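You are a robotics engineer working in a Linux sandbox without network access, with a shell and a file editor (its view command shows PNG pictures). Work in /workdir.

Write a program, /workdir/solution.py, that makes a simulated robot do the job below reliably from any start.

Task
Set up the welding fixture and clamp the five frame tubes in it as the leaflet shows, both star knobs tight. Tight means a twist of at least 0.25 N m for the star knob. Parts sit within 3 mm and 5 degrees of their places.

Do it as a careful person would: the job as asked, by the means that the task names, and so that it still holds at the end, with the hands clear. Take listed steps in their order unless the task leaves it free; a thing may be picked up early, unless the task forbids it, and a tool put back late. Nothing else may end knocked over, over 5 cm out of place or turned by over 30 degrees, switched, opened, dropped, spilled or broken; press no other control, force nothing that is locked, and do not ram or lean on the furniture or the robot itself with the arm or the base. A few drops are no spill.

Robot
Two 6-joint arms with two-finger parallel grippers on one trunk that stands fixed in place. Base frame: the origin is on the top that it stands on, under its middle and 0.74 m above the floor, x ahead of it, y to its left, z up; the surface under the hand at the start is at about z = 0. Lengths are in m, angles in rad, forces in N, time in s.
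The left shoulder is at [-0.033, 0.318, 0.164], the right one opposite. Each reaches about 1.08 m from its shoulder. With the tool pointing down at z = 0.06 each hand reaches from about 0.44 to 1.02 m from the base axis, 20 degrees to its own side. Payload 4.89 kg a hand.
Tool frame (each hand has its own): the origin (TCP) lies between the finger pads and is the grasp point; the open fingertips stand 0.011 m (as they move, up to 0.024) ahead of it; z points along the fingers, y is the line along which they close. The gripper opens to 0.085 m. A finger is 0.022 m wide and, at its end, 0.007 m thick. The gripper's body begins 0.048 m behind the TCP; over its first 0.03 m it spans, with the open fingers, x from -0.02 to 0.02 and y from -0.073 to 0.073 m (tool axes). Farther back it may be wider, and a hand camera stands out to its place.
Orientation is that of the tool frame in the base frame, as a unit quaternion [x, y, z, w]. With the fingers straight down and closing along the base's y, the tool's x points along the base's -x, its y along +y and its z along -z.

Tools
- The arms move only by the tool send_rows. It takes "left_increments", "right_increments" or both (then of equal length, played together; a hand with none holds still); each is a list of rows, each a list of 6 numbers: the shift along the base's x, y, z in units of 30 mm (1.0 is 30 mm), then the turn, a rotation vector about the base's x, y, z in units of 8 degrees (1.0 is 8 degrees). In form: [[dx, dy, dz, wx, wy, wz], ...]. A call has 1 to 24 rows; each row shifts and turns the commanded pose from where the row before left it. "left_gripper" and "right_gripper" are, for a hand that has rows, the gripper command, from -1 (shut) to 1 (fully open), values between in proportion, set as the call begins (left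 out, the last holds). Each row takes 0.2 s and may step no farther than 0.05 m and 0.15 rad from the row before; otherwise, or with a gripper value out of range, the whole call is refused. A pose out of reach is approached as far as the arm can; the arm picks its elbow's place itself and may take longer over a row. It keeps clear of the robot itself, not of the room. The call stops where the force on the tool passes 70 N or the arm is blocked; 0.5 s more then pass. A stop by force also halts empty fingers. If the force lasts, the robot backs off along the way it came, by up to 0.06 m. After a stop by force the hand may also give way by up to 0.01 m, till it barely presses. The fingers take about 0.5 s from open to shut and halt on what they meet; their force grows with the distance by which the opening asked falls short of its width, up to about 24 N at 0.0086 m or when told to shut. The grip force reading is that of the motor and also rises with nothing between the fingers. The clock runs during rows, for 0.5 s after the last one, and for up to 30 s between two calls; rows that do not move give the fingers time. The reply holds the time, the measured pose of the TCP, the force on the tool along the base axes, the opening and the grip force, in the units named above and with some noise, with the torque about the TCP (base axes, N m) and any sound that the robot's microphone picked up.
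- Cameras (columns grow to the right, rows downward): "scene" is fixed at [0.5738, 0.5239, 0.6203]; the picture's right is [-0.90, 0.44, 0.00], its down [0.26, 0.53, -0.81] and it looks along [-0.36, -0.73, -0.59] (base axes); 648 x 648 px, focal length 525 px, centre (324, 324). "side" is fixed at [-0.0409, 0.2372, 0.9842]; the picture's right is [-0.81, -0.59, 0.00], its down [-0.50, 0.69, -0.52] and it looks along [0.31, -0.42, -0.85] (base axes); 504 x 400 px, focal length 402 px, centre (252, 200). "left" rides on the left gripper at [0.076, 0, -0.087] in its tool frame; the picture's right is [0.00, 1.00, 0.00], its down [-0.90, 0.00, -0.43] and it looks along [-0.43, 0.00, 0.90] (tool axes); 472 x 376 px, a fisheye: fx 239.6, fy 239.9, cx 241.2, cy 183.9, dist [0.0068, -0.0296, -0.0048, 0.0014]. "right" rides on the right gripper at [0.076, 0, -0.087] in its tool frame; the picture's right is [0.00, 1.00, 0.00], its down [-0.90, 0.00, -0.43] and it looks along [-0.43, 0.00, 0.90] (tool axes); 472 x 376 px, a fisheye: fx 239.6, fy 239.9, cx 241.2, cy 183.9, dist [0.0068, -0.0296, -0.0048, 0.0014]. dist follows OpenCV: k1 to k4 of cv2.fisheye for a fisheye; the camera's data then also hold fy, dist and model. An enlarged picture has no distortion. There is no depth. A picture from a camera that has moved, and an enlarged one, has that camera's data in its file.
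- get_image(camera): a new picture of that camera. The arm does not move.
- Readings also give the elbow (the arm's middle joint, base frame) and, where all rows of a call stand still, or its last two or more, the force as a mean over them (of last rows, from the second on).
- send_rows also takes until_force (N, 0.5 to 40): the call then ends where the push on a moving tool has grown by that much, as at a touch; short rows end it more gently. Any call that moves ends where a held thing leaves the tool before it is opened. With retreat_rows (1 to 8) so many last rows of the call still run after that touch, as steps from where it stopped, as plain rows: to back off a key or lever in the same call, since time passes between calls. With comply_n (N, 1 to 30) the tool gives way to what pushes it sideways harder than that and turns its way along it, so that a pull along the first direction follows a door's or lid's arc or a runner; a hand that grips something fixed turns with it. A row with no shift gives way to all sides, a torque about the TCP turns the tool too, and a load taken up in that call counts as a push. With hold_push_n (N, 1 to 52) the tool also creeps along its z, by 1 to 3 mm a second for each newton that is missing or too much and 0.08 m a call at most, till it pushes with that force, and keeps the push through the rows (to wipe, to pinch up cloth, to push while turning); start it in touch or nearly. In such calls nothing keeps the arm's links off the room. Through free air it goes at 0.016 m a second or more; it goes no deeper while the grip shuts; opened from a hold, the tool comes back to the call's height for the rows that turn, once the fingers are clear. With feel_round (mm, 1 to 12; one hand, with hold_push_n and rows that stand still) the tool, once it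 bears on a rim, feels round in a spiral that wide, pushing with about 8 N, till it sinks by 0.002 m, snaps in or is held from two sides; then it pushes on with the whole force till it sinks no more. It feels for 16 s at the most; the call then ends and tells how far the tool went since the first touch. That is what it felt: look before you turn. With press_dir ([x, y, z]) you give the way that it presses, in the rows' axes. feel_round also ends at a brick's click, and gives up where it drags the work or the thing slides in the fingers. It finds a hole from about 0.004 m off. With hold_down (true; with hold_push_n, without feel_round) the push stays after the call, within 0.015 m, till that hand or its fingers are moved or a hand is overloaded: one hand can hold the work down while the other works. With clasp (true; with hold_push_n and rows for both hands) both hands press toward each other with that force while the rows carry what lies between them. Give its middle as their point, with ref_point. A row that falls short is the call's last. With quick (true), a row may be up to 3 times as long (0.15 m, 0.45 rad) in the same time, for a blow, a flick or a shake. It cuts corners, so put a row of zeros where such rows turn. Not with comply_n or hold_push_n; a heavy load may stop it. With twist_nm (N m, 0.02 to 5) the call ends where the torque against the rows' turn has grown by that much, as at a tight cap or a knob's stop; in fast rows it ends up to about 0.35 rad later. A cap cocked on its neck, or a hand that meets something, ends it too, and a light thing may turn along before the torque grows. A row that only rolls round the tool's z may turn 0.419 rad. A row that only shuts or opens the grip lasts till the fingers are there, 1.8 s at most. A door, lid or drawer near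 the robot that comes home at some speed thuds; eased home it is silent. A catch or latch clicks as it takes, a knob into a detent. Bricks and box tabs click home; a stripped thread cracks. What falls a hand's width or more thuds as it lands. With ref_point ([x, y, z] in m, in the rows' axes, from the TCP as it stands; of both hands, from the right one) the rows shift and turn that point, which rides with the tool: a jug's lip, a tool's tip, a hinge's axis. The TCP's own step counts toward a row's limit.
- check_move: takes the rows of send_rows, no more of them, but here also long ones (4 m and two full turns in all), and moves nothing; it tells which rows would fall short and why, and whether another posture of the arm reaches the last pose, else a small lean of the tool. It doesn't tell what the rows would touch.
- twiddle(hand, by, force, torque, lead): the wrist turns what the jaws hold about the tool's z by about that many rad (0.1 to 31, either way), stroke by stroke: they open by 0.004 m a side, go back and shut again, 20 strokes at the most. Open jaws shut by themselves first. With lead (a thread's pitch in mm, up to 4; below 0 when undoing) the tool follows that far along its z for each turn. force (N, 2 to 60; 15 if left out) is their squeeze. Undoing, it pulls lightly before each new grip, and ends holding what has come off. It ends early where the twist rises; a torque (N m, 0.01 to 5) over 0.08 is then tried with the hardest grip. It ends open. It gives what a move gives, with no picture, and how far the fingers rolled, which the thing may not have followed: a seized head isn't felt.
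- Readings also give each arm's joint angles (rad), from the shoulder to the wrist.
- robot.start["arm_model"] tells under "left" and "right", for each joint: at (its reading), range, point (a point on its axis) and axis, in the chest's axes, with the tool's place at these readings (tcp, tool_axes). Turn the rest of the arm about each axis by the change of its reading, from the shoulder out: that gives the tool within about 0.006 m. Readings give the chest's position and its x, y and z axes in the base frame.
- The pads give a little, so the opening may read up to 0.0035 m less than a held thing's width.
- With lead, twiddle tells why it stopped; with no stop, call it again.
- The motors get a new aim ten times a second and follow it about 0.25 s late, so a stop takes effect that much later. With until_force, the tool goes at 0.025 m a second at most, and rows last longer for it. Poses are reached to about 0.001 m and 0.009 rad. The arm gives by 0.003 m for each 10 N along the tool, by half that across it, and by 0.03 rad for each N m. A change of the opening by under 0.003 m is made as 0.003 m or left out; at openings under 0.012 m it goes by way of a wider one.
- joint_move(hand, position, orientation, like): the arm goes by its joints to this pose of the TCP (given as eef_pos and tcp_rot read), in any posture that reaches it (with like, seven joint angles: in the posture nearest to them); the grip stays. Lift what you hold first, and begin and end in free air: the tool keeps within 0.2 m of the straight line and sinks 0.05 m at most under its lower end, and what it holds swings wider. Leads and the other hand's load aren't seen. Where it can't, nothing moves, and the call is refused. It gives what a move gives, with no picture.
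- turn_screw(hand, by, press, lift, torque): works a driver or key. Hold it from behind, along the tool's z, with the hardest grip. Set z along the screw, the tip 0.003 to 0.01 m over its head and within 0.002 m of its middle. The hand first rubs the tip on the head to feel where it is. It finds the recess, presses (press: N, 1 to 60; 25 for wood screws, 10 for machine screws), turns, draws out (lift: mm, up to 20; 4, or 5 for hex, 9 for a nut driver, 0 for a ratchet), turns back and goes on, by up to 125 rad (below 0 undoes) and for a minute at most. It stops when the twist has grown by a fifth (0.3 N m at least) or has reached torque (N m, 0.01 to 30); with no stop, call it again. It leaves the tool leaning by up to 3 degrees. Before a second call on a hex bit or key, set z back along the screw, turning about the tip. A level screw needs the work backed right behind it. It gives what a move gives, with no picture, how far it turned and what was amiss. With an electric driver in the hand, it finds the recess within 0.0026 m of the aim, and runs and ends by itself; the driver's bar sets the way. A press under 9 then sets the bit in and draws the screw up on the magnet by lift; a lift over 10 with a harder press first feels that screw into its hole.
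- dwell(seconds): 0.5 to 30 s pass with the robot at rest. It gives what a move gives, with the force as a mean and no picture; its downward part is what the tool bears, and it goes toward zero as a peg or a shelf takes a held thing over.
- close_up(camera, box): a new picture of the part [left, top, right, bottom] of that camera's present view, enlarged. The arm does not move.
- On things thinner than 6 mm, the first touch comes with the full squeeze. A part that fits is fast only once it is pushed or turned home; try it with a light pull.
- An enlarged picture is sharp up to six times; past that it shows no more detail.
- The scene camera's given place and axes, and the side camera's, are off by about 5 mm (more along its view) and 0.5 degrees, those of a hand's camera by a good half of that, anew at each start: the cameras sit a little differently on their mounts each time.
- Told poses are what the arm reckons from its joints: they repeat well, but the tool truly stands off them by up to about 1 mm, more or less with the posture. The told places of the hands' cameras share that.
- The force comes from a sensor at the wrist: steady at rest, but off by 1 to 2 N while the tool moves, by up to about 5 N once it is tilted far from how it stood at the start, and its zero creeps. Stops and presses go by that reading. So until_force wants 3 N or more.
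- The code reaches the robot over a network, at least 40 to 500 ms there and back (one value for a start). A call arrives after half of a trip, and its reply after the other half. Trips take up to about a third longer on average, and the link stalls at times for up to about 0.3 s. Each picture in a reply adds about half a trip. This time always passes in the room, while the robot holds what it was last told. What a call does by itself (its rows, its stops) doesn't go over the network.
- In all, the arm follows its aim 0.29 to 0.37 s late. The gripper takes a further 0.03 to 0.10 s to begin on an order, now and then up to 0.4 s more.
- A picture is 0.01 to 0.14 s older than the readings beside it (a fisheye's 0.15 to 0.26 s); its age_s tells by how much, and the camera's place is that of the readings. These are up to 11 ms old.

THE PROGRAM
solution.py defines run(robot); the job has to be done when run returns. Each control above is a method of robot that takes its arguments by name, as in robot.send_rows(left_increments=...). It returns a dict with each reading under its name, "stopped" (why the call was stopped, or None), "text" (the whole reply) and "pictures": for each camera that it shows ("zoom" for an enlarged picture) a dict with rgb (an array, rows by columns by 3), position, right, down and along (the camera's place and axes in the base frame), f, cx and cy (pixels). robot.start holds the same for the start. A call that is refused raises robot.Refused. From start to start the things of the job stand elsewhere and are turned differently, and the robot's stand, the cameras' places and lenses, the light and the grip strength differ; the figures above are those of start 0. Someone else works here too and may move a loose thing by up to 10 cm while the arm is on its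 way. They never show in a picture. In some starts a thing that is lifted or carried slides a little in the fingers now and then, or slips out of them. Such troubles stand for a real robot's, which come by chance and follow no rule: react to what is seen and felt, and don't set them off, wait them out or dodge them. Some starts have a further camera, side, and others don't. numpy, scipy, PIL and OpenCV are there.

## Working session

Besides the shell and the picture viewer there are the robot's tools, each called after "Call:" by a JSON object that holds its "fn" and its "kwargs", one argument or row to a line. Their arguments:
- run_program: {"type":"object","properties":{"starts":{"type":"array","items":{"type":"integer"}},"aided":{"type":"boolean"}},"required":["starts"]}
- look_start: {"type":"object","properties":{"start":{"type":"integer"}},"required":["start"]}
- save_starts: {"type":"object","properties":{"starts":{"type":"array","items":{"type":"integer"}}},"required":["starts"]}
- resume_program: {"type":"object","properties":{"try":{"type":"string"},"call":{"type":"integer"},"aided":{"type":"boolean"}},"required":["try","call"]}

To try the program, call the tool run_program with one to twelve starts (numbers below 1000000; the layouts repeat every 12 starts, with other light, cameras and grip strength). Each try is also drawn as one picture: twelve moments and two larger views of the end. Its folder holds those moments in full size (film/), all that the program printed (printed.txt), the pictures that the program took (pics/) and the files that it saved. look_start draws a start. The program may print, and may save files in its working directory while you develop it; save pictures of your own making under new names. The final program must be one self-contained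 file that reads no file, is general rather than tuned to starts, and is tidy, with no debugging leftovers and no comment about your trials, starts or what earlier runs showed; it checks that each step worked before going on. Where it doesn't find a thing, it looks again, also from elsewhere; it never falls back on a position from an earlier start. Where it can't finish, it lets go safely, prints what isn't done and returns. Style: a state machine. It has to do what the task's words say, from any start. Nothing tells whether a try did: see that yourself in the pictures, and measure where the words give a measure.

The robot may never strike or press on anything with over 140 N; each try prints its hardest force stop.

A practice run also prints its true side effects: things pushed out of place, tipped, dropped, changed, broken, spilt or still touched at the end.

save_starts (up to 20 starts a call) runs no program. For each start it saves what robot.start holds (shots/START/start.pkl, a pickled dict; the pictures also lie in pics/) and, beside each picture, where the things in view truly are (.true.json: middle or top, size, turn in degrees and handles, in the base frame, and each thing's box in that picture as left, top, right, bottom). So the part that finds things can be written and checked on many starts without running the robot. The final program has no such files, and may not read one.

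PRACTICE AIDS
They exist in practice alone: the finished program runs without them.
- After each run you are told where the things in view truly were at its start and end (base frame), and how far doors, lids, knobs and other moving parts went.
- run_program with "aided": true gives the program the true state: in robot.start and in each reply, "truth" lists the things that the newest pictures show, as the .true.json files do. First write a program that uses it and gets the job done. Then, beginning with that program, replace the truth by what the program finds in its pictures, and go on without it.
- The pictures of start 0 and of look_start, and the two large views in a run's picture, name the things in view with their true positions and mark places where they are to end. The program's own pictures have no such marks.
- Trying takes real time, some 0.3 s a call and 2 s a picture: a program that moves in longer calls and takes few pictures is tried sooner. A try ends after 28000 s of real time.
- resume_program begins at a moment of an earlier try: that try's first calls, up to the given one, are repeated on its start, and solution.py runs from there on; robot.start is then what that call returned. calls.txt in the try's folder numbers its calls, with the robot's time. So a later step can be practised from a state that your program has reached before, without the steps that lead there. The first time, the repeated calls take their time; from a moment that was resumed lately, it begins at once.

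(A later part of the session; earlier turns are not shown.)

Call:
{"fn": "run_program", "kwargs": {
  "starts": [36,37,38,39,40,41,42,43,44,45,46,47],
  "aided": true
}}

```text
start 36: the program ran to its end; ended at 1621 s after 644 calls; force stops 0; side effects: none; picture: runs/019_start36/film.png
truly, at the start (base frame, m): corner block middle [0.377, 0.045, 0.022], turned -90.0 degrees; corner block middle [0.377, -0.06, 0.022], turned -90.0 degrees; corner block middle [0.638, -0.007, 0.019], turned 79.0 degrees; corner block middle [0.482, -0.06, 0.022], turned -90.0 degrees; stop pin middle [0.123, 0.025, 0.026], turned 50.0 degrees; stop pin middle [0.598, 0.095, 0.026], turned 173.0 degrees; stop pin middle [0.573, -0.061, 0.026], turned 86.0 degrees; stop pin middle [0.24, -0.19, 0.026], turned 90.0 degrees; long tube middle [0.126, -0.205, 0.013], turned -66.0 degrees; long tube middle [0.219, -0.544, 0.013], turned -83.0 degrees; short tube middle [0.312, -0.601, 0.013], turned 55.0 degrees; short tube middle [0.315, -0.865, 0.013], turned -72.0 degrees; short tube middle [0.393, -0.652, 0.013], turned -95.0 degrees; clamp bar middle [0.468, -0.649, 0.005], turned -90.0 degrees; thick washer middle [0.213, -0.759, 0.004], turned 160.0 degrees; clamp bar middle [0.597, -0.668, 0.005], turned -162.0 degrees
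truly, at the end (base frame, m): corner block middle [0.48, -0.49, 0.044], turned -90.0 degrees; corner block middle [0.33, -0.19, 0.044], turned 90.0 degrees; corner block middle [0.33, -0.49, 0.044], turned -180.0 degrees; corner block middle [0.48, -0.19, 0.044], turned 0.0 degrees; stop pin middle [0.405, -0.365, 0.052], turned -28.0 degrees; stop pin middle [0.405, -0.215, 0.052], turned 161.0 degrees; stop pin middle [0.405, -0.315, 0.052], turned 72.0 degrees; stop pin middle [0.405, -0.465, 0.052], turned 44.0 degrees; long tube middle [0.329, -0.34, 0.053], turned -90.0 degrees; long tube middle [0.481, -0.339, 0.053], turned -90.0 degrees; short tube middle [0.404, -0.34, 0.053], turned -180.0 degrees; short tube middle [0.404, -0.189, 0.053], turned 0.0 degrees; short tube middle [0.406, -0.49, 0.053], turned 0.0 degrees; clamp bar middle [0.406, -0.414, 0.07], turned 0.0 degrees; thick washer middle [0.406, -0.415, 0.079], turned -116.0 degrees; clamp bar middle [0.405, -0.264, 0.07], turned -180.0 degrees
The fixture is set up and both knobs are tight.
real 1831s cpu 87s troubles 0 mem 259

start 37: the program ran to its end; ended at 1982 s after 837 calls; force stops 0; side effects: none; picture: runs/019_start37/film.png
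truly, at the start (base frame, m): corner block middle [0.162, -0.253, 0.019], turned -8.0 degrees; corner block middle [0.377, -0.16, 0.022], turned -90.0 degrees; corner block middle [0.659, -0.134, 0.019], turned 98.0 degrees; corner block middle [0.482, -0.16, 0.022], turned -90.0 degrees; stop pin middle [0.547, -0.028, 0.026], turned 36.0 degrees; stop pin middle [0.515, 0.026, 0.012], turned -29.0 degrees; stop pin middle [0.447, 0.093, 0.012], turned -157.0 degrees; stop pin middle [0.119, -0.086, 0.026], turned 171.0 degrees; long tube middle [0.227, -0.273, 0.013], turned -89.0 degrees; long tube middle [0.235, -0.643, 0.013], turned -85.0 degrees; short tube middle [0.145, -0.827, 0.013], turned -83.0 degrees; short tube middle [0.167, -0.547, 0.013], turned 97.0 degrees; short tube middle [0.349, -0.875, 0.013], turned -26.0 degrees; clamp bar middle [0.455, -0.772, 0.005], turned -90.0 degrees; thick washer middle [0.227, -0.852, 0.004], turned -156.0 degrees; clamp bar middle [0.563, -0.741, 0.005], turned -59.0 degrees
truly, at the end (base frame, m): corner block middle [0.33, -0.29, 0.044], turned 90.0 degrees; corner block middle [0.48, -0.59, 0.044], turned -90.0 degrees; corner block middle [0.33, -0.59, 0.044], turned -180.0 degrees; corner block middle [0.48, -0.29, 0.044], turned 0.0 degrees; stop pin middle [0.405, -0.315, 0.052], turned 26.0 degrees; stop pin middle [0.405, -0.415, 0.052], turned -164.0 degrees; stop pin middle [0.405, -0.465, 0.052], turned 169.0 degrees; stop pin middle [0.405, -0.565, 0.052], turned 80.0 degrees; long tube middle [0.329, -0.44, 0.053], turned 90.0 degrees; long tube middle [0.481, -0.44, 0.052], turned 90.0 degrees; short tube middle [0.406, -0.289, 0.053], turned 0.0 degrees; short tube middle [0.404, -0.441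, 0.053], turned -180.0 degrees; short tube middle [0.406, -0.59, 0.053], turned 0.0 degrees; clamp bar middle [0.405, -0.516, 0.07], turned 0.0 degrees; thick washer middle [0.405, -0.515, 0.079], turned -118.0 degrees; clamp bar middle [0.405, -0.366, 0.07], turned 0.0 degrees
inspect: the corner block does not show as it did
seat: the tube's end did not find its stop
seat: the tube's end did not find its stop
seat: the tube's end did not find its stop
carry: the right arm did not get where it was sent (it fell short)
carry: the right arm did not get where it was sent (it fell short)
inspect: the long tube does not show as it did
The fixture is set up and both knobs are tight.
real 2205s cpu 126s troubles 7 mem 263

start 38: the program ran to its end; ended at 2015 s after 741 calls; force stops 0; side effects: none; picture: runs/019_start38/film.png
truly, at the start (base frame, m): corner block middle [0.105, 0.072, 0.019], turned 61.0 degrees; corner block middle [0.377, 0.19, 0.022], turned -90.0 degrees; corner block middle [0.606, 0.223, 0.019], turned 179.0 degrees; corner block middle [0.482, 0.19, 0.022], turned -90.0 degrees; stop pin middle [0.546, 0.308, 0.026], turned -165.0 degrees; stop pin middle [0.409, 0.403, 0.012], turned -3.0 degrees; stop pin middle [0.173, -0.05, 0.026], turned 58.0 degrees; stop pin middle [0.102, 0.21, 0.026], turned 62.0 degrees; long tube middle [0.231, 0.092, 0.013], turned -90.0 degrees; long tube middle [0.231, -0.261, 0.013], turned -93.0 degrees; short tube middle [0.135, -0.235, 0.013], turned 95.0 degrees; short tube middle [0.303, -0.42, 0.013], turned -102.0 degrees; short tube middle [0.4, -0.403, 0.013], turned -92.0 degrees; clamp bar middle [0.48, -0.617, 0.005], turned 1.0 degrees; thick washer middle [0.222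, -0.546, 0.004], turned -104.0 degrees; clamp bar middle [0.595, -0.464, 0.005], turned 32.0 degrees
truly, at the end (base frame, m): corner block middle [0.48, -0.24, 0.044], turned -90.0 degrees; corner block middle [0.48, 0.06, 0.044], turned 0.0 degrees; corner block middle [0.33, -0.24, 0.044], turned -180.0 degrees; corner block middle [0.33, 0.06, 0.044], turned 90.0 degrees; stop pin middle [0.405, -0.115, 0.052], turned 150.0 degrees; stop pin middle [0.405, -0.215, 0.052], turned 117.0 degrees; stop pin middle [0.405, -0.065, 0.052], turned 99.0 degrees; stop pin middle [0.405, 0.035, 0.052], turned 52.0 degrees; long tube middle [0.329, -0.09, 0.053], turned -90.0 degrees; long tube middle [0.479, -0.09, 0.052], turned -90.0 degrees; short tube middle [0.404, -0.24, 0.053], turned -180.0 degrees; short tube middle [0.404, 0.06, 0.053], turned 0.0 degrees; short tube middle [0.404, -0.09, 0.053], turned 180.0 degrees; clamp bar middle [0.405, -0.164, 0.07], turned 0.0 degrees; thick washer middle [0.406, -0.164, 0.079], turned -124.0 degrees; clamp bar middle [0.405, -0.014, 0.07], turned 0.0 degrees
inspect: the corner block does not show as it did
verify: the short tube does not show in its place
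The stop pin has slid in the fingers.
The fixture is set up and both knobs are tight.
real 2094s cpu 107s troubles 2 mem 248

start 39: the program ran to its end; ended at 1888 s after 735 calls; force stops 0; side effects: none; picture: runs/019_start39/film.png
truly, at the start (base frame, m): corner block middle [0.377, 0.345, 0.022], turned -90.0 degrees; corner block middle [0.377, 0.24, 0.022], turned -90.0 degrees; corner block middle [0.558, 0.35, 0.02], turned 103.0 degrees; corner block middle [0.482, 0.24, 0.022], turned -90.0 degrees; stop pin middle [0.159, 0.115, 0.026], turned -102.0 degrees; stop pin middle [0.101, 0.195, 0.026], turned -49.0 degrees; stop pin middle [0.14, 0.252, 0.026], turned 74.0 degrees; stop pin middle [0.371, 0.421, 0.026], turned -128.0 degrees; long tube middle [0.226, 0.13, 0.013], turned -93.0 degrees; long tube middle [0.231, -0.214, 0.013], turned -96.0 degrees; short tube middle [0.211, -0.46, 0.013], turned -116.0 degrees; short tube middle [0.404, -0.349, 0.013], turned -98.0 degrees; short tube middle [0.406, -0.551, 0.013], turned 8.0 degrees; clamp bar middle [0.466, -0.398, 0.005], turned -90.0 degrees; thick washer middle [0.106, -0.148, 0.004], turned -152.0 degrees; clamp bar middle [0.583, -0.398, 0.005], turned -74.0 degrees
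truly, at the end (base frame, m): corner block middle [0.33, -0.19, 0.044], turned 180.0 degrees; corner block middle [0.48, 0.11, 0.044], turned 0.0 degrees; corner block middle [0.48, -0.19, 0.044], turned -90.0 degrees; corner block middle [0.33, 0.11, 0.044], turned 90.0 degrees; stop pin middle [0.405, -0.015, 0.052], turned -144.0 degrees; stop pin middle [0.405, -0.065, 0.052], turned -104.0 degrees; stop pin middle [0.405, 0.085, 0.052], turned 59.0 degrees; stop pin middle [0.405, -0.165, 0.052], turned 151.0 degrees; long tube middle [0.329, -0.039, 0.053], turned -90.0 degrees; long tube middle [0.481, -0.039, 0.053], turned -90.0 degrees; short tube middle [0.406, -0.039, 0.053], turned 0.0 degrees; short tube middle [0.406, 0.111, 0.053], turned 0.0 degrees; short tube middle [0.404, -0.191, 0.053], turned 0.0 degrees; clamp bar middle [0.406, -0.115, 0.07], turned 180.0 degrees; thick washer middle [0.404, -0.115, 0.079], turned -83.0 degrees; clamp bar middle [0.406, 0.035, 0.07], turned 0.0 degrees
inspect: the corner block does not show as it did
The corner block has slid in the fingers.
inspect: the corner block does not show as it did
The fixture is set up and both knobs are tight.
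real 1992s cpu 103s troubles 2 mem 261

start 40: the program ran to its end; ended at 1731 s after 679 calls; force stops 0; side effects: none; picture: runs/019_start40/film.png
truly, at the start (base frame, m): corner block middle [0.259, -0.079, 0.021], turned -77.0 degrees; corner block middle [0.377, -0.26, 0.022], turned -90.0 degrees; corner block middle [0.482, -0.155, 0.022], turned -90.0 degrees; corner block middle [0.627, -0.16, 0.019], turned 106.0 degrees; stop pin middle [0.364, -0.061, 0.026], turned -138.0 degrees; stop pin middle [0.104, -0.077, 0.026], turned 34.0 degrees; stop pin middle [0.45, -0.031, 0.026], turned 72.0 degrees; stop pin middle [0.056, -0.212, 0.026], turned -88.0 degrees; long tube middle [0.219, -0.374, 0.013], turned -95.0 degrees; long tube middle [0.231, -0.722, 0.013], turned -90.0 degrees; short tube middle [0.058, -0.779, 0.013], turned -88.0 degrees; short tube middle [0.106, -0.578, 0.013], turned -135.0 degrees; short tube middle [0.38, -0.858, 0.013], turned -82.0 degrees; clamp bar middle [0.455, -0.905, 0.005], turned -86.0 degrees; thick washer middle [0.315, -1.093, 0.004], turned 112.0 degrees; clamp bar middle [0.627, -0.937, 0.005], turned -49.0 degrees
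truly, at the end (base frame, m): corner block middle [0.33, -0.69, 0.044], turned -180.0 degrees; corner block middle [0.48, -0.39, 0.044], turned 0.0 degrees; corner block middle [0.48, -0.69, 0.044], turned -90.0 degrees; corner block middle [0.33, -0.39, 0.044], turned 90.0 degrees; stop pin middle [0.405, -0.515, 0.052], turned 166.0 degrees; stop pin middle [0.405, -0.415, 0.052], turned -33.0 degrees; stop pin middle [0.406, -0.564, 0.052], turned -11.0 degrees; stop pin middle [0.405, -0.665, 0.052], turned 125.0 degrees; long tube middle [0.33, -0.541, 0.053], turned 90.0 degrees; long tube middle [0.481, -0.539, 0.053], turned -90.0 degrees; short tube middle [0.406, -0.389, 0.053], turned 0.0 degrees; short tube middle [0.404, -0.54, 0.053], turned 0.0 degrees; clamp bar middle [0.406, -0.614, 0.07], turned 0.0 degrees; thick washer middle [0.406, -0.615, 0.079], turned 122.0 degrees; clamp bar middle [0.406, -0.465, 0.07], turned 0.0 degrees; thick washer middle [0.406, -0.465, 0.079], turned 133.0 degrees
inspect: the stop pin does not show as it did
The stop pin has slid in the fingers.
The star knob has slid in the fingers.
The fixture is set up and both knobs are tight.
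real 1910s cpu 80s troubles 1 mem 257

start 41: the program ran to its end; ended at 2274 s after 881 calls; force stops 0; side effects: none; picture: runs/019_start41/film.png
truly, at the start (base frame, m): corner block middle [0.617, 0.251, 0.019], turned -126.0 degrees; corner block middle [0.377, 0.14, 0.022], turned -90.0 degrees; corner block middle [0.482, 0.245, 0.022], turned -90.0 degrees; corner block middle [0.623, 0.143, 0.019], turned 168.0 degrees; stop pin middle [0.464, 0.072, 0.026], turned -40.0 degrees; stop pin middle [0.172, 0.036, 0.026], turned 84.0 degrees; stop pin middle [0.112, -0.119, 0.026], turned -140.0 degrees; stop pin middle [0.402, 0.27, 0.03], turned 101.0 degrees; long tube middle [0.227, 0.059, 0.013], turned -90.0 degrees; long tube middle [0.24, -0.309, 0.013], turned -91.0 degrees; short tube middle [0.307, -0.476, 0.013], turned -98.0 degrees; short tube middle [0.106, -0.291, 0.013], turned 109.0 degrees; short tube middle [0.211, -0.663, 0.013], turned -4.0 degrees; clamp bar middle [0.44, -0.421, 0.005], turned -13.0 degrees; thick washer middle [0.173, -0.498, 0.004], turned -35.0 degrees; clamp bar middle [0.622, -0.535, 0.005], turned 153.0 degrees
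truly, at the end (base frame, m): corner block middle [0.33, -0.29, 0.044], turned 180.0 degrees; corner block middle [0.33, 0.01, 0.044], turned 90.0 degrees; corner block middle [0.48, 0.01, 0.044], turned 0.0 degrees; corner block middle [0.48, -0.29, 0.044], turned -90.0 degrees; stop pin middle [0.405, -0.265, 0.052], turned -63.0 degrees; stop pin middle [0.405, -0.115, 0.052], turned 41.0 degrees; stop pin middle [0.405, -0.165, 0.052], turned -107.0 degrees; stop pin middle [0.405, -0.015, 0.052], turned 104.0 degrees; long tube middle [0.331, -0.139, 0.053], turned -90.0 degrees; long tube middle [0.481, -0.139, 0.053], turned -90.0 degrees; short tube middle [0.406, 0.011, 0.053], turned 0.0 degrees; short tube middle [0.406, -0.14, 0.053], turned 180.0 degrees; short tube middle [0.406, -0.29, 0.053], turned 0.0 degrees; clamp bar middle [0.405, -0.216, 0.07], turned 0.0 degrees; thick washer middle [0.405, -0.216, 0.079], turned -108.0 degrees; clamp bar middle [0.405, -0.065, 0.07], turned -180.0 degrees
carry: the left arm did not get where it was sent (stopped in row 7 (left hand): the held thing left the tool; the commanded pose is now the measured one)
grasp: the corner block is not in the fingers
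grasp: the short tube is not in the fingers
carry: the right arm did not get where it was sent (stopped in row 19 (right hand): the held thing left the tool; the commanded pose is now the measured one)
choose: no hand can get hold of the stop pin
inspect: the short tube does not show as it did
The short tube has slid in the fingers.
inspect: the short tube does not show as it did
The fixture is set up and both knobs are tight.
real 2524s cpu 270s troubles 7 mem 322

start 42: the program ran to its end; ended at 1629 s after 692 calls; force stops 0; side effects: none; picture: runs/019_start42/film.png
truly, at the start (base frame, m): corner block middle [0.377, -0.055, 0.022], turned -90.0 degrees; corner block middle [0.068, -0.159, 0.019], turned -46.0 degrees; corner block middle [0.56, -0.014, 0.019], turned 118.0 degrees; corner block middle [0.482, -0.16, 0.022], turned -90.0 degrees; stop pin middle [0.342, 0.039, 0.026], turned -118.0 degrees; stop pin middle [0.186, -0.031, 0.026], turned 106.0 degrees; stop pin middle [0.6, -0.149, 0.026], turned 3.0 degrees; stop pin middle [0.141, -0.293, 0.026], turned 169.0 degrees; long tube middle [0.231, -0.258, 0.013], turned -90.0 degrees; long tube middle [0.084, -0.64, 0.013], turned -112.0 degrees; short tube middle [0.215, -0.505, 0.013], turned 74.0 degrees; short tube middle [0.328, -0.854, 0.013], turned 10.0 degrees; short tube middle [0.511, -0.783, 0.013], turned 88.0 degrees; clamp bar middle [0.452, -0.734, 0.005], turned -97.0 degrees; thick washer middle [0.235, -0.641, 0.004], turned 7.0 degrees; clamp bar middle [0.622, -0.849, 0.005], turned 101.0 degrees
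truly, at the end (base frame, m): corner block middle [0.48, -0.59, 0.044], turned -90.0 degrees; corner block middle [0.33, -0.59, 0.044], turned -180.0 degrees; corner block middle [0.33, -0.29, 0.044], turned 90.0 degrees; corner block middle [0.48, -0.29, 0.044], turned 0.0 degrees; stop pin middle [0.405, -0.315, 0.052], turned -162.0 degrees; stop pin middle [0.405, -0.465, 0.052], turned 26.0 degrees; stop pin middle [0.405, -0.415, 0.052], turned -43.0 degrees; stop pin middle [0.405, -0.565, 0.052], turned 19.0 degrees; long tube middle [0.33, -0.441, 0.053], turned -90.0 degrees; long tube middle [0.481, -0.439, 0.053], turned -90.0 degrees; short tube middle [0.406, -0.44, 0.053], turned -180.0 degrees; short tube middle [0.406, -0.59, 0.053], turned 0.0 degrees; short tube middle [0.406, -0.289, 0.053], turned -180.0 degrees; clamp bar middle [0.405, -0.516, 0.07], turned 0.0 degrees; thick washer middle [0.405, -0.515, 0.079], turned 81.0 degrees; clamp bar middle [0.405, -0.366, 0.07], turned 180.0 degrees
seat: the corner block stopped 8 mm above its place
approach: the short tube does not show where it should be
The fixture is set up and both knobs are tight.
real 1824s cpu 93s troubles 2 mem 248

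start 43: the program ran to its end; ended at 1740 s after 668 calls; force stops 0; side effects: none; picture: runs/019_start43/film.png
truly, at the start (base frame, m): corner block middle [0.377, -0.155, 0.022], turned -90.0 degrees; corner block middle [0.59, -0.206, 0.019], turned -109.0 degrees; corner block middle [0.506, -0.06, 0.019], turned -139.0 degrees; corner block middle [0.482, -0.26, 0.022], turned -90.0 degrees; stop pin middle [0.176, -0.127, 0.026], turned 173.0 degrees; stop pin middle [0.344, -0.322, 0.026], turned -16.0 degrees; stop pin middle [0.173, -0.568, 0.026], turned 136.0 degrees; stop pin middle [0.155, -0.496, 0.026], turned 161.0 degrees; long tube middle [0.224, -0.315, 0.013], turned -89.0 degrees; long tube middle [0.135, -0.799, 0.013], turned 9.0 degrees; short tube middle [0.476, -1.057, 0.013], turned 13.0 degrees; short tube middle [0.376, -0.813, 0.013], turned -37.0 degrees; short tube middle [0.335, -0.967, 0.013], turned 171.0 degrees; clamp bar middle [0.46, -0.88, 0.005], turned -90.0 degrees; thick washer middle [0.222, -0.874, 0.004], turned 66.0 degrees; clamp bar middle [0.593, -0.915, 0.005], turned -71.0 degrees
truly, at the end (base frame, m): corner block middle [0.33, -0.69, 0.044], turned 180.0 degrees; corner block middle [0.33, -0.39, 0.044], turned 90.0 degrees; corner block middle [0.48, -0.69, 0.044], turned -90.0 degrees; corner block middle [0.48, -0.39, 0.044], turned 0.0 degrees; stop pin middle [0.405, -0.515, 0.052], turned 90.0 degrees; stop pin middle [0.405, -0.565, 0.052], turned -33.0 degrees; stop pin middle [0.405, -0.665, 0.052], turned 71.0 degrees; stop pin middle [0.405, -0.415, 0.052], turned 117.0 degrees; long tube middle [0.33, -0.539, 0.053], turned 90.0 degrees; long tube middle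 [0.481, -0.54, 0.053], turned 90.0 degrees; short tube middle [0.406, -0.539, 0.053], turned 0.0 degrees; short tube middle [0.406, -0.69, 0.053], turned 0.0 degrees; short tube middle [0.406, -0.389, 0.053], turned 0.0 degrees; clamp bar middle [0.406, -0.614, 0.07], turned 0.0 degrees; thick washer middle [0.406, -0.615, 0.079], turned 119.0 degrees; clamp bar middle [0.406, -0.464, 0.07], turned 0.0 degrees
inspect: the corner block does not show as it did
grasp: the fingers met something 11 mm above the stop pin
The fixture is set up and both knobs are tight.
real 1913s cpu 90s troubles 2 mem 252

start 44: the program ran to its end; ended at 1673 s after 675 calls; force stops 0; side effects: none; picture: runs/019_start44/film.png
truly, at the start (base frame, m): corner block middle [0.377, -0.055, 0.022], turned -90.0 degrees; corner block middle [0.377, -0.16, 0.022], turned -90.0 degrees; corner block middle [0.594, -0.159, 0.019], turned -131.0 degrees; corner block middle [0.482, -0.16, 0.022], turned -90.0 degrees; stop pin middle [0.143, -0.049, 0.026], turned -5.0 degrees; stop pin middle [0.488, -0.227, 0.026], turned -83.0 degrees; stop pin middle [0.326, 0.04, 0.026], turned 112.0 degrees; stop pin middle [0.579, 0.006, 0.012], turned -86.0 degrees; long tube middle [0.233, -0.234, 0.013], turned -88.0 degrees; long tube middle [0.234, -0.609, 0.013], turned -89.0 degrees; short tube middle [0.353, -0.748, 0.013], turned -72.0 degrees; short tube middle [0.141, -0.576, 0.013], turned 41.0 degrees; short tube middle [0.138, -0.761, 0.013], turned 0.0 degrees; clamp bar middle [0.515, -0.774, 0.005], turned -79.0 degrees; thick washer middle [0.072, -0.662, 0.004], turned -151.0 degrees; clamp bar middle [0.639, -0.798, 0.005], turned 69.0 degrees
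truly, at the end (base frame, m): corner block middle [0.48, -0.29, 0.044], turned 0.0 degrees; corner block middle [0.48, -0.59, 0.044], turned -90.0 degrees; corner block middle [0.33, -0.29, 0.044], turned 90.0 degrees; corner block middle [0.33, -0.59, 0.044], turned -180.0 degrees; stop pin middle [0.405, -0.415, 0.052], turned -74.0 degrees; stop pin middle [0.405, -0.315, 0.052], turned -88.0 degrees; stop pin middle [0.405, -0.465, 0.052], turned 45.0 degrees; stop pin middle [0.405, -0.565, 0.052], turned 168.0 degrees; long tube middle [0.481, -0.44, 0.053], turned -90.0 degrees; long tube middle [0.329, -0.441, 0.053], turned -90.0 degrees; short tube middle [0.406, -0.591, 0.053], turned 0.0 degrees; short tube middle [0.404, -0.439, 0.053], turned -180.0 degrees; short tube middle [0.404, -0.289, 0.053], turned -180.0 degrees; clamp bar middle [0.406, -0.515, 0.07], turned 0.0 degrees; thick washer middle [0.405, -0.515, 0.079], turned 165.0 degrees; clamp bar middle [0.406, -0.364, 0.07], turned -180.0 degrees
The thick washer has slid in the fingers.
The star knob has slid in the fingers.
The fixture is set up and both knobs are tight.
real 1897s cpu 103s troubles 0 mem 251

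start 45: the program ran to its end; ended at 1858 s after 733 calls; force stops 0; side effects: none; picture: runs/019_start45/film.png
truly, at the start (base frame, m): corner block middle [0.582, -0.163, 0.019], turned -144.0 degrees; corner block middle [0.377, -0.26, 0.022], turned -90.0 degrees; corner block middle [0.482, -0.155, 0.022], turned -90.0 degrees; corner block middle [0.087, -0.259, 0.019], turned -142.0 degrees; stop pin middle [0.182, -0.235, 0.026], turned -114.0 degrees; stop pin middle [0.548, -0.259, 0.026], turned -56.0 degrees; stop pin middle [0.221, -0.071, 0.026], turned 149.0 degrees; stop pin middle [0.177, -0.467, 0.026], turned -130.0 degrees; long tube middle [0.24, -0.359, 0.013], turned -87.0 degrees; long tube middle [0.107, -0.711, 0.013], turned -66.0 degrees; short tube middle [0.251, -0.757, 0.013], turned -53.0 degrees; short tube middle [0.341, -0.845, 0.013], turned -95.0 degrees; short tube middle [0.389, -0.892, 0.013], turned -92.0 degrees; clamp bar middle [0.48, -1.018, 0.005], turned -65.0 degrees; thick washer middle [0.238, -0.985, 0.004], turned 35.0 degrees; clamp bar middle [0.634, -0.921, 0.005], turned 88.0 degrees
truly, at the end (base frame, m): corner block middle [0.33, -0.69, 0.044], turned -180.0 degrees; corner block middle [0.48, -0.39, 0.044], turned 0.0 degrees; corner block middle [0.48, -0.69, 0.044], turned -90.0 degrees; corner block middle [0.33, -0.39, 0.044], turned 90.0 degrees; stop pin middle [0.405, -0.415, 0.052], turned -103.0 degrees; stop pin middle [0.405, -0.515, 0.052], turned -82.0 degrees; stop pin middle [0.405, -0.565, 0.052], turned 65.0 degrees; stop pin middle [0.405, -0.665, 0.052], turned -51.0 degrees; long tube middle [0.33, -0.541, 0.053], turned -90.0 degrees; long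 tube middle [0.481, -0.539, 0.053], turned 90.0 degrees; short tube middle [0.406, -0.541, 0.053], turned 0.0 degrees; short tube middle [0.406, -0.69, 0.053], turned 0.0 degrees; short tube middle [0.406, -0.389, 0.053], turned 0.0 degrees; clamp bar middle [0.405, -0.616, 0.07], turned 0.0 degrees; thick washer middle [0.405, -0.616, 0.079], turned 89.0 degrees; clamp bar middle [0.405, -0.466, 0.07], turned 0.0 degrees
inspect: the stop pin does not show as it did
inspect: the stop pin does not show as it did
grasp: the clamp bar is not in the fingers
carry: the right arm did not get where it was sent (stopped in row 10 (right hand): the held thing left the tool; the commanded pose is now the measured one)
The star knob has slid in the fingers.
The fixture is set up and both knobs are tight.
real 2119s cpu 123s troubles 4 mem 248

start 46: the program ran to its end; ended at 1493 s after 642 calls; force stops 0; side effects: none; picture: runs/019_start46/film.png
truly, at the start (base frame, m): corner block middle [0.107, -0.078, 0.019], turned 47.0 degrees; corner block middle [0.377, -0.16, 0.022], turned -90.0 degrees; corner block middle [0.67, -0.145, 0.019], turned 75.0 degrees; corner block middle [0.662, -0.018, 0.019], turned -179.0 degrees; stop pin middle [0.232, -0.046, 0.026], turned 39.0 degrees; stop pin middle [0.186, 0.006, 0.026], turned -58.0 degrees; stop pin middle [0.18, -0.307, 0.026], turned -26.0 degrees; stop pin middle [0.178, -0.507, 0.026], turned -174.0 degrees; long tube middle [0.231, -0.258, 0.013], turned -90.0 degrees; long tube middle [0.231, -0.622, 0.013], turned -90.0 degrees; short tube middle [0.145, -0.634, 0.013], turned 50.0 degrees; short tube middle [0.301, -0.748, 0.013], turned 78.0 degrees; short tube middle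 [0.16, -0.93, 0.013], turned -169.0 degrees; clamp bar middle [0.458, -0.78, 0.005], turned 91.0 degrees; thick washer middle [0.391, -0.8, 0.004], turned 85.0 degrees; clamp bar middle [0.582, -0.809, 0.005], turned 42.0 degrees
truly, at the end (base frame, m): corner block middle [0.48, -0.59, 0.044], turned -90.0 degrees; corner block middle [0.48, -0.29, 0.044], turned 0.0 degrees; corner block middle [0.33, -0.59, 0.044], turned -180.0 degrees; corner block middle [0.33, -0.29, 0.044], turned 90.0 degrees; stop pin middle [0.405, -0.415, 0.052], turned -26.0 degrees; stop pin middle [0.405, -0.465, 0.052], turned -167.0 degrees; stop pin middle [0.405, -0.315, 0.052], turned 15.0 degrees; long tube middle [0.329, -0.439, 0.053], turned 90.0 degrees; long tube middle [0.481, -0.439, 0.053], turned -90.0 degrees; short tube middle [0.404, -0.441, 0.053], turned -180.0 degrees; short tube middle [0.406, -0.591, 0.053], turned -180.0 degrees; short tube middle [0.404, -0.289, 0.053], turned 0.0 degrees; clamp bar middle [0.405, -0.515, 0.07], turned 180.0 degrees; thick washer middle [0.405, -0.515, 0.079], turned 124.0 degrees; clamp bar middle [0.405, -0.365, 0.07], turned 0.0 degrees; thick washer middle [0.406, -0.364, 0.079], turned -116.0 degrees
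The fixture is set up and both knobs are tight.
real 1672s cpu 81s troubles 0 mem 259

start 47: the program ran to its end; ended at 1933 s after 803 calls; force stops 0; side effects: none; picture: runs/019_start47/film.png
truly, at the start (base frame, m): corner block middle [0.571, 0.236, 0.019], turned 90.0 degrees; corner block middle [0.377, 0.24, 0.022], turned -90.0 degrees; corner block middle [0.523, 0.4, 0.022], turned 165.0 degrees; corner block middle [0.482, 0.24, 0.022], turned -90.0 degrees; stop pin middle [0.172, 0.174, 0.026], turned -101.0 degrees; stop pin middle [0.225, 0.422, 0.026], turned -160.0 degrees; stop pin middle [0.167, -0.086, 0.026], turned 137.0 degrees; stop pin middle [0.312, 0.441, 0.026], turned -149.0 degrees; long tube middle [0.235, 0.163, 0.013], turned -86.0 degrees; long tube middle [0.231, -0.222, 0.013], turned -90.0 degrees; short tube middle [0.277, -0.299, 0.013], turned -79.0 degrees; short tube middle [0.108, -0.177, 0.013], turned 104.0 degrees; short tube middle [0.55, -0.288, 0.013], turned -10.0 degrees; clamp bar middle [0.444, -0.394, 0.005], turned -95.0 degrees; thick washer middle [0.148, -0.304, 0.004], turned 137.0 degrees; clamp bar middle [0.6, -0.412, 0.005], turned -45.0 degrees
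truly, at the end (base frame, m): corner block middle [0.48, -0.19, 0.044], turned -90.0 degrees; corner block middle [0.48, 0.11, 0.044], turned 0.0 degrees; corner block middle [0.33, -0.19, 0.044], turned 180.0 degrees; corner block middle [0.33, 0.11, 0.044], turned 90.0 degrees; stop pin middle [0.405, -0.065, 0.052], turned -126.0 degrees; stop pin middle [0.405, -0.165, 0.052], turned 158.0 degrees; stop pin middle [0.405, -0.015, 0.052], turned 154.0 degrees; stop pin middle [0.405, 0.085, 0.052], turned 123.0 degrees; long tube middle [0.329, -0.039, 0.053], turned -90.0 degrees; long tube middle [0.481, -0.04, 0.052], turned -90.0 degrees; short tube middle [0.404, -0.191, 0.053], turned 0.0 degrees; short tube middle [0.406, 0.111, 0.053], turned 180.0 degrees; short tube middle [0.406, -0.04, 0.053], turned 0.0 degrees; clamp bar middle [0.404, 0.034, 0.07], turned 0.0 degrees; thick washer middle [0.405, -0.115, 0.079], turned 178.0 degrees; clamp bar middle [0.404, -0.116, 0.07], turned 0.0 degrees
inspect: the corner block does not show as it did
approach: the corner block does not show where it should be
grasp: the fingers shut to 0 mm on the thick washer
No star knob is known.
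The fixture is set up and both knobs are tight.
real 2156s cpu 131s troubles 3 mem 277
```

```bash
cd /workdir; grep -il "hardest press\|leant\|blocked" runs/019_*/trace.txt runs/019_*/printed.txt; grep -h -i "hardest press\|leant" runs/019_*/trace.txt | cut -c1-400 | head; ls runs/019_start37; grep -h -o -i "sound[^.]*\.\|thud[^.]*\|heard[^.]*" runs/019_*/trace.txt | sort | uniq -c | sort -rn | head -20; cat dev/brief.py; grep -n ">>" runs/019_start37/trace.txt
```

```text
runs/019_start37/trace.txt
runs/019_start40/trace.txt
runs/019_start44/trace.txt
   glide right [-0.286 -0.089  2.211  2.14   1.632  1.285] -> [-1.4029 -0.5164  2.5001  1.9851  1.5709  0.0824] got [-1.401 -0.508  2.499  2.016  1.574  0.122] right joints allow a turn about the tool's z of: [2.967, -3.142] the right upper arm leant on something, up to 28 N
   glide right [-1.398 -0.508  2.499  2.016  1.574  0.124] -> [-1.0378  0.6358  1.3826  2.019   1.5696 -1.0379] got [-1.028  0.63   1.393  2.012  1.587 -1.065] right joints allow a turn about the tool's z of: [4.014, -1.92] the right upper arm leant on something, up to 26 N
      464 send_rows {'until_force': 25} [ 0.0859 -0.5991  0.0907] F [-1.7 -6.3 -7.5] T [-0.07  0.25  0.18] w 0.025 the right upper arm leant on something, up to 7 N
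      459 send_rows {'until_force': 25} [ 0.1064 -0.6069  0.0905] F [-1.3 -1.5 -7.7] T [-0.46  0.38 -0.14] w 0.025 the right upper arm leant on something, up to 5 N
calls.txt
checks.pkl
film
film.png
fits.pkl
pics
printed.txt
solution.py
trace.txt
views
      2 heard: thud stopped in row 7 (left hand): the held thing left the tool; the commanded pose is now the measured one
      2 heard: thud stopped in row 19 (right hand): the held thing left the tool; the commanded pose is now the measured one
      2 heard: thud stopped in row 10 (right hand): the held thing left the tool; the commanded pose is now the measured one
import sys,re
# brief.py RUN [from_call to_call] : compact trace
t=open(f'/workdir/runs/{sys.argv[1]}/trace.txt').read().split('\n')
a,b=(int(sys.argv[2]),int(sys.argv[3])) if len(sys.argv)>3 else (0,10**9); call=0
for l in t:
    m=re.match(r'\w+ call (\d+)',l) or re.match(r'\s+(\d+) \w+ \{',l)
    if m: call=int(m.group(1))
    if not a<=call<=b or 'TROUBLE' in l: continue
    if re.match(r'\w+ call',l):
        if l.split()[0] in('choose','seat','search','survey','tighten','recover','put_aside'): print(' '.join(l.split()[:3:2]))
        continue
    l=re.sub(r'\s+',' ',l).replace('send_rows ','').replace("'until_force': ",'uf').replace("_gripper': ",'').replace('stopped in row ','row').replace(' (right hand)','').replace(' (left hand)','').replace('truth_err','te').replace('0.0','.0').replace('[ ','[').replace(' ]',']').replace("'",'')
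    l=re.sub(r' T \[[^\]]*\]','',l) if 'twi' not in l and '-T' not in sys.argv else l
    print(l[:int(sys.argv[4]) if len(sys.argv)>4 and sys.argv[4].isdigit() else 150])
37:   >> inspect: the corner block does not show as it did
144:   >> seat: the tube's end did not find its stop
156:   >> seat: the tube's end did not find its stop
168:   >> seat: the tube's end did not find its stop
176:   >> carry: the right arm did not get where it was sent (it fell short)
183:   >> carry: the right arm did not get where it was sent (it fell short)
204:   >> inspect: the long tube does not show as it did
714:   >> The fixture is set up and both knobs are tight.
715:   >> real 2205s cpu 126s troubles 7 mem 263
```

View /workdir/runs/019_start41/film.png

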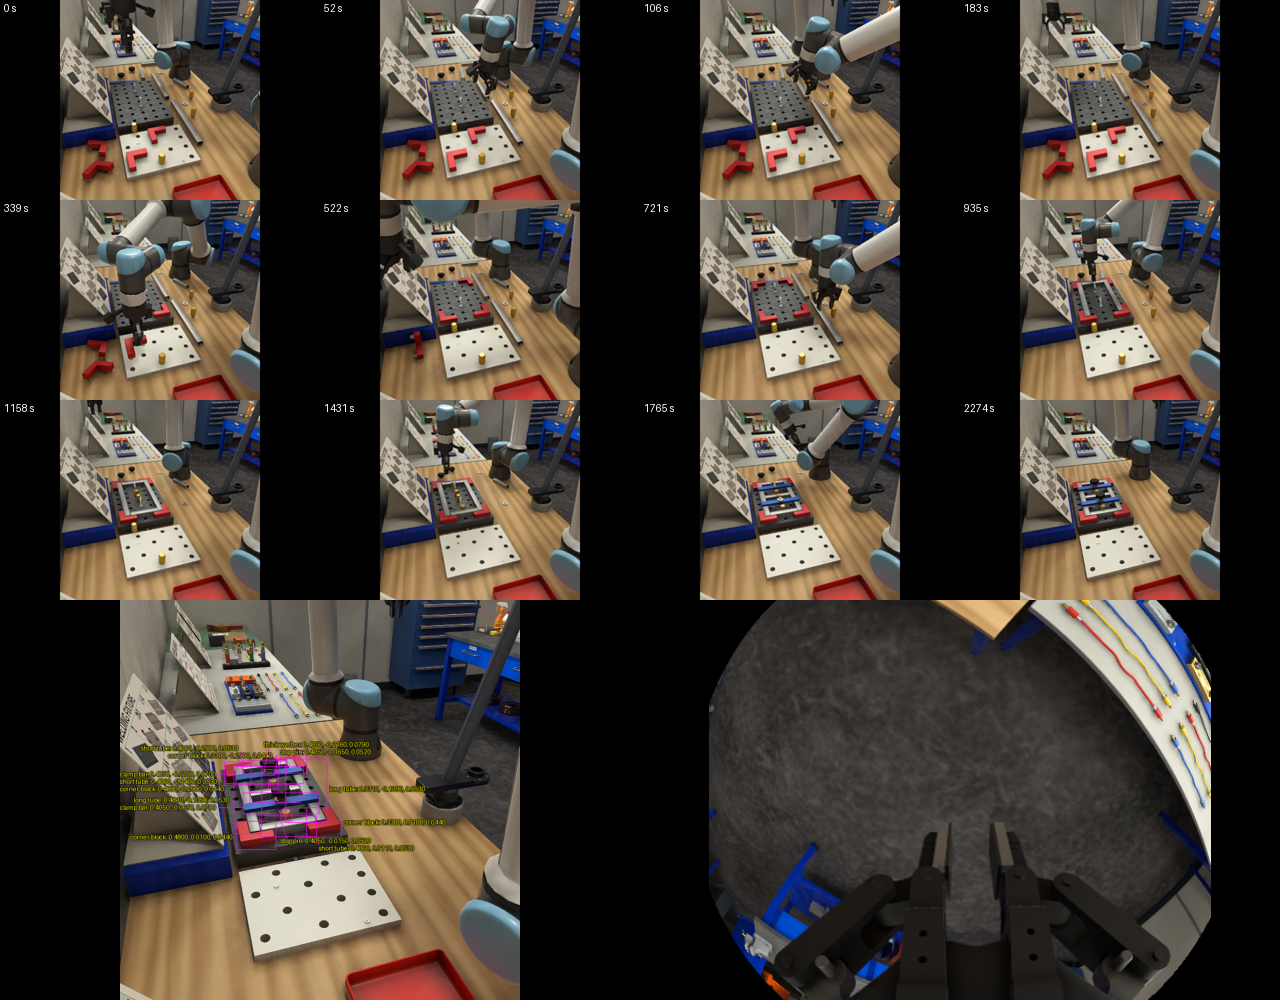

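```bash
cd /workdir && sed -n 128,215p runs/019_start37/trace.txt | cut -c1-330
```

```text
approach call 228 clock 496.8
      229 send_rows {'right_gripper': 0.11} [ 0.1617 -0.7123  0.2749] F [-0.8 -0.7 -0.7] T [ 0.15 -0.11  0.  ] w 0.0471 
   approach v50 long tube score 0.82/0.75 at [ 0.234 -0.644  0.013] truth_err [  3.8 -30.9  -0.5] tilt 0
grasp call 232 clock 502.2
      234 send_rows {'until_force': 6} [ 0.2341 -0.6436  0.0571] F [ 0.1 -0.4  0.2] T [ 0.06  0.05 -0.01] w 0.0471 
      235 send_rows {'until_force': 5} [ 0.2343 -0.6436  0.0294] F [-0.2 -0.7  0.3] T [ 0.13  0.03 -0.02] w 0.0471 
      236 send_rows {'right_gripper': -1.0} [ 0.2342 -0.6436  0.0295] F [-0.3  0.1  1. ] T [ 0.    0.08 -0.05] w 0.0249 
      237 send_rows {'until_force': 25} [ 0.2338 -0.6434  0.0942] F [ 0.  -0.7 -4. ] T [ 0.    0.02 -0.02] w 0.0249 
carry call 237 clock 513.3
gauge call 239 clock 518.7
   held v51 truth_err [  0.1 -31.1  -0. ] tilt 0
seat call 241 clock 519.6
      242 send_rows {'until_force': 10} [ 0.4767 -0.4465  0.1057] F [ 0.5  0.4 -3.6] T [-0.13  0.1  -0.03] w 0.0249 
      243 send_rows {'until_force': 8} [ 0.4768 -0.4465  0.0915] F [-0.6 -1.4 -0.2] T [ 0.48 -0.02  0.01] w 0.0249 
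      244 send_rows {'until_force': 4} [ 0.4775 -0.4225  0.0912] F [-0.5 -1.4 -1.7] T [ 0.28 -0.02  0.  ] w 0.0249 
      245 send_rows {'until_force': 4} [ 0.4775 -0.4183  0.0913] F [ 0.  -0.7 -1.6] T [ 0.28  0.01 -0.03] w 0.0249 
   >> seat: the tube's end did not find its stop
   TROUBLE
recover call 245 clock 530.0
      247 send_rows {'until_force': 25} [ 0.4766 -0.4189  0.1416] F [ 0.  -0.3 -4.4] T [-0.05  0.06 -0.02] w 0.0249 
carry call 248 clock 535.1
gauge call 249 clock 536.7
   held v52 truth_err [  0.2 -29.8  -2.4] tilt 4
seat call 251 clock 537.7
      252 send_rows {'until_force': 10} [ 0.4767 -0.4337  0.1062] F [ 0.2 -0.4 -3.6] T [-0.02  0.05 -0.02] w 0.0249 
      253 send_rows {'until_force': 8} [ 0.4768 -0.4341  0.093 ] F [-0.4 -0.8 -3.5] T [ 0.01 -0.04 -0.02] w 0.0249 
      254 send_rows {'until_force': 4} [ 0.4765 -0.458   0.0925] F [-0.5  0.2 -3.5] T [-0.1  -0.02 -0.02] w 0.0249 
      255 send_rows {'until_force': 4} [ 0.4774 -0.4616  0.0925] F [-0.1 -0.2 -3.5] T [-0.07  0.02 -0.01] w 0.0249 
   >> seat: the tube's end did not find its stop
   TROUBLE
recover call 255 clock 547.7
      257 send_rows {'until_force': 25} [ 0.4768 -0.4615  0.1419] F [-0.5 -0.5 -4. ] T [-0.02 -0.04 -0.04] w 0.0249 
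carry call 258 clock 553.0
gauge call 259 clock 554.6
   held v53 truth_err [  0.7 -30.   -1.8] tilt 4
seat call 261 clock 555.5
      262 send_rows {'until_force': 10} [ 0.4772 -0.447   0.105 ] F [-0.4  0.3 -3.5] T [-0.13 -0.01 -0.02] w 0.0249 
      263 send_rows {'until_force': 8} [ 0.4772 -0.4468  0.0917] F [ 0.  -0.7 -3.1] T [ 0.01  0.04 -0.01] w 0.0249 
      264 send_rows {'until_force': 4} [ 0.4775 -0.4225  0.0911] F [-0.5 -0.8 -3.9] T [ 0.03 -0.04  0.  ] w 0.0249 
      265 send_rows {'until_force': 4} [ 0.4765 -0.4184  0.0918] F [-0.4 -0.8 -3.7] T [ 0.04 -0.02 -0.02] w 0.0249 
   >> seat: the tube's end did not find its stop
   TROUBLE
recover call 265 clock 565.7
      267 send_rows {'until_force': 25} [ 0.4772 -0.4186  0.1417] F [ 0.4 -0.2 -4.3] T [-0.06  0.11 -0.03] w 0.0249 
put_aside call 268 clock 570.9
   plan right long tube [-0.     0.     0.017] -> [-0.17 -0.2  -0.03] cost 1.5 tilt 4/0
carry call 268 clock 570.9
   glide right [-0.286 -0.089  2.211  2.14   1.632  1.285] -> [-1.4029 -0.5164  2.5001  1.9851  1.5709  0.0824] got [-1.401 -0.508  2.499  2.016  1.574  0.122] right joints allow a turn about the tool's z of: [2.967, -3.142] the right upper arm leant on something, up to 28 N
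   >> carry: the right arm did not get where it was sent (it fell short)
   TROUBLE
recover call 269 clock 574.3
put_aside call 271 clock 576.6
   plan right long tube [-0.     0.     0.017] -> [ 0.13 -0.52 -0.03] cost 1.3 tilt 1/0
carry call 271 clock 576.6
   glide right [-1.398 -0.508  2.499  2.016  1.574  0.124] -> [-1.0378  0.6358  1.3826  2.019   1.5696 -1.0379] got [-1.028  0.63   1.393  2.012  1.587 -1.065] right joints allow a turn about the tool's z of: [4.014, -1.92] the right upper arm leant on something, up to 26 N
   >> carry: the right arm did not get where it was sent (it fell short)
   TROUBLE
recover call 272 clock 581.0
      274 send_rows {'until_force': 25} [ 0.5334 -0.9527  0.1231] F [-0.4 -0.1 -4.4] T [ 0.04 -0.1  -0.02] w 0.0249 
put_aside call 275 clock 585.5
   plan right long tube [-0.     0.     0.017] -> [ 0.13 -0.52 -0.03] cost 1.4 tilt 1/0
carry call 275 clock 585.5
gauge call 277 clock 593.2
   held v54 truth_err [-26.7   0.4   0.3] tilt 2
seat call 279 clock 594.1
      280 send_rows {'until_force': 10} [ 0.5367 -0.9609  0.0928] F [-0.4 -0.2 -3.2] T [ 0.04  0.08 -0.03] w 0.0249 
      281 send_rows {'until_force': 8} [ 0.5368 -0.9607  0.0494] F [-0.5 -0.3 -3.3] T [ 0.07  0.07 -0.02] w 0.0249 
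      282 send_rows {'until_force': 3.5} [ 0.5371 -0.9606  0.0306] F [ 0.3 -0.3 -1.6] T [ 0.04  0.32 -0.01] w 0.0249 stopped in row 16 (right hand): TOUCH
release call 282 clock 601.9
      283 send_rows {'right_gripper': 0.1} [ 0.537  -0.9606  0.0306] F [-0.6 -0.5  0.2] T [ 0.07 -0.06 -0.02] w 0.0477 
      284 send_rows {'until_force': 15} [ 0.5368 -0.9604  0.0958] F [-0.5 -0.2 -0.2] T [ 0.04 -0.04 -0.02] w 0.0477 
choose call 284 clock 606.8
   plan right long tube [ 0.535 -0.96   0.013] -> step 3, long tube 1 of 2 cost 1.2 tilt 0/0
inspect call 284 clock 606.8
      285 send_rows {'right_gripper': 1.0} [ 0.5368 -0.9605  0.0958] F [-0.3 -0.1 -0.3] T [ 0.03  0.   -0.02] w 0.0852 
   inspect v55 long tube score 0.43/0.75 at [ 0.538 -0.962  0.013] truth_err [-24.8  -1.   -0.5] tilt 0
   >> inspect: the long tube does not show as it did
   TROUBLE
recover call 288 clock 612.2
search call 290 clock 614.7
   stock v56-59 11s gone []
   found long tube 0.58 [ 0.563 -0.962  0.013] up [0. 1. 0.] truth_err [ 0.1 -0.9 -0.5] tilt 0 
choose call 304 clock 641.9
survey call 304 clock 641.9
   stock v60-77 4s gone []
   known [('tube', 0.71), ('tube', 0.73), ('tube', 0.72), ('tube', 0.62), (' pin', 0.88), (' pin', 0.87), (' pin', 0.83), (' pin', 0.76), (' bar', 0.7), (' bar', 0.61), ('sher', 0.69), ('sher', 0.67), ('knob', 0.48), ('knob', 0.44), ('tube', 0.58)]
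choose call 361 clock 747.2
   plan right long tube [ 0.563 -0.962  0.013] -> step 3, long tube 1 of 2 cost 1.3 tilt 0/0
```

```bash
cd /workdir && grep -n -B14 -A8 "leant" runs/019_start40/trace.txt | cut -c1-260;  grep -n -B12 -A5 "leant" runs/019_start44/trace.txt | cut -c1-260; sed -n 1,6p runs/019_start37/calls.txt | cut -c1-250; grep -c leant runs/019_*/calls.txt
```

```text
379-      449 send_rows {'right_gripper': 1.0} [ 0.4054 -0.6685  0.1351] F [ 0.6 -1.7 -0.6] T [ 0.26  0.07 -0.02] w 0.085 
380-   verify v83 stop pin score 0.98/0.00 at [ 0.406 -0.663  0.051] truth_err [ 0.6  2.2 -0.9] tilt 0
381-choose call 452 clock 959.0
382-   plan right short tube [ 0.107 -0.577  0.013] -> [-0.23 -0.22 -0.03] cost 10.1 tilt 45/45
383-inspect call 452 clock 959.0
384-   inspect v84 short tube score 0.82/0.77 at [ 0.107 -0.578  0.013] truth_err [ 1.4  0.3 -0.5] tilt 0
385-   plan right short tube [ 0.107 -0.578  0.013] -> [-0.23 -0.22 -0.03] cost 10.0 tilt 45/45
386-approach call 455 clock 965.9
387-      456 send_rows {'right_gripper': 0.11} [ 0.0631 -0.6688  0.1662] F [ 0.7 -2.2 -0.3] T [0.28 0.07 0.07] w 0.0472 
388-   approach v85 short tube score 0.78/0.77 at [ 0.107 -0.578  0.013] truth_err [ 1.2  0.3 -0.5] tilt 0
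389-grasp call 459 clock 972.0
390-      461 send_rows {'until_force': 6} [ 0.0864 -0.5984  0.0544] F [ 0.  -3.7 -0.3] T [ 0.33 -0.03  0.29] w 0.0472 
391-      462 send_rows {'until_force': 5} [ 0.0865 -0.5984  0.0266] F [-0.2 -3.7 -0.7] T [ 0.36 -0.08  0.29] w 0.0472 
392-      463 send_rows {'right_gripper': -1.0} [ 0.0866 -0.5984  0.0268] F [ 0.1 -3.9 -0.5] T [ 0.34 -0.02  0.3 ] w 0.025 
393:      464 send_rows {'until_force': 25} [ 0.0859 -0.5991  0.0907] F [-1.7 -6.3 -7.5] T [-0.07  0.25  0.18] w 0.025 the right upper arm leant on something, up to 7 N
394-carry call 464 clock 984.4
395-gauge call 465 clock 987.2
396-   held v86 truth_err [1.7 1.3 1.2] tilt 5
397-seat call 467 clock 988.4
398-      468 send_rows {'until_force': 10} [ 0.1553 -0.7785  0.0928] F [ 0.1 -3.5 -2.3] T [ 0.31 -0.03  0.27] w 0.025 
399-      469 send_rows {'until_force': 8} [ 0.1558 -0.7787  0.047 ] F [ 0.3 -4.  -2.2] T [ 0.37 -0.01  0.34] w 0.025 
400-      470 send_rows {'until_force': 3.5} [ 0.1557 -0.7791  0.0337] F [ 0.1 -3.8 -1.3] T [ 0.34 -0.07  0.27] w 0.025 stopped in row 12 (right hand): TOUCH
401-release call 470 clock 996.4
371-choose call 446 clock 915.1
372-   plan right short tube [ 0.142 -0.575  0.013] -> [-0.11 -0.31 -0.03] cost 11.0 tilt 45/45
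373-inspect call 446 clock 915.1
374-   inspect v80 short tube score 0.87/0.66 at [ 0.142 -0.575  0.013] truth_err [ 0.9  1.1 -0.5] tilt 0
375-   plan right short tube [ 0.142 -0.575  0.013] -> [-0.11 -0.31 -0.03] cost 10.9 tilt 45/45
376-approach call 450 clock 926.3
377-      451 send_rows {'right_gripper': 0.11} [ 0.1457 -0.6152  0.1932] F [-0.1  0.2  0. ] T [-0.01 -0.02  0.  ] w 0.0472 
378-   approach v81 short tube score 0.71/0.66 at [ 0.142 -0.576  0.013] truth_err [ 1.3  0.4 -0.5] tilt 0
379-grasp call 454 clock 932.6
380-      456 send_rows {'until_force': 6} [ 0.1065 -0.6054  0.0544] F [ 0.3  1.3 -0.7] T [-0.09  0.02 -0.04] w 0.0472 
381-      457 send_rows {'until_force': 5} [ 0.1064 -0.6056  0.0263] F [ 0.8  2.  -0.6] T [-0.18  0.06 -0.05] w 0.0472 
382-      458 send_rows {'right_gripper': -1.0} [ 0.1064 -0.6056  0.0264] F [0.6 1.2 0.1] T [-0.17  0.1  -0.02] w 0.0254 
383:      459 send_rows {'until_force': 25} [ 0.1064 -0.6069  0.0905] F [-1.3 -1.5 -7.7] T [-0.46  0.38 -0.14] w 0.025 the right upper arm leant on something, up to 5 N
384-carry call 459 clock 944.3
385-gauge call 460 clock 947.1
386-   held v82 truth_err [0.7 1.1 2.3] tilt 3
387-seat call 462 clock 948.1
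388-      463 send_rows {'until_force': 10} [ 0.2629 -0.7817  0.0941] F [ 0.6  1.4 -2.4] T [-0.14  0.08 -0.02] w 0.025 
1 5.2 s send_rows
2 9.2 s send_rows
3 10.2 s send_rows
4 10.2 s close_up
5 13.9 s send_rows
6 14.8 s send_rows
runs/019_start36/calls.txt:0
runs/019_start37/calls.txt:0
runs/019_start38/calls.txt:0
runs/019_start39/calls.txt:0
runs/019_start40/calls.txt:0
runs/019_start41/calls.txt:0
runs/019_start42/calls.txt:0
runs/019_start43/calls.txt:0
runs/019_start44/calls.txt:0
runs/019_start45/calls.txt:0
runs/019_start46/calls.txt:0
runs/019_start47/calls.txt:0
```

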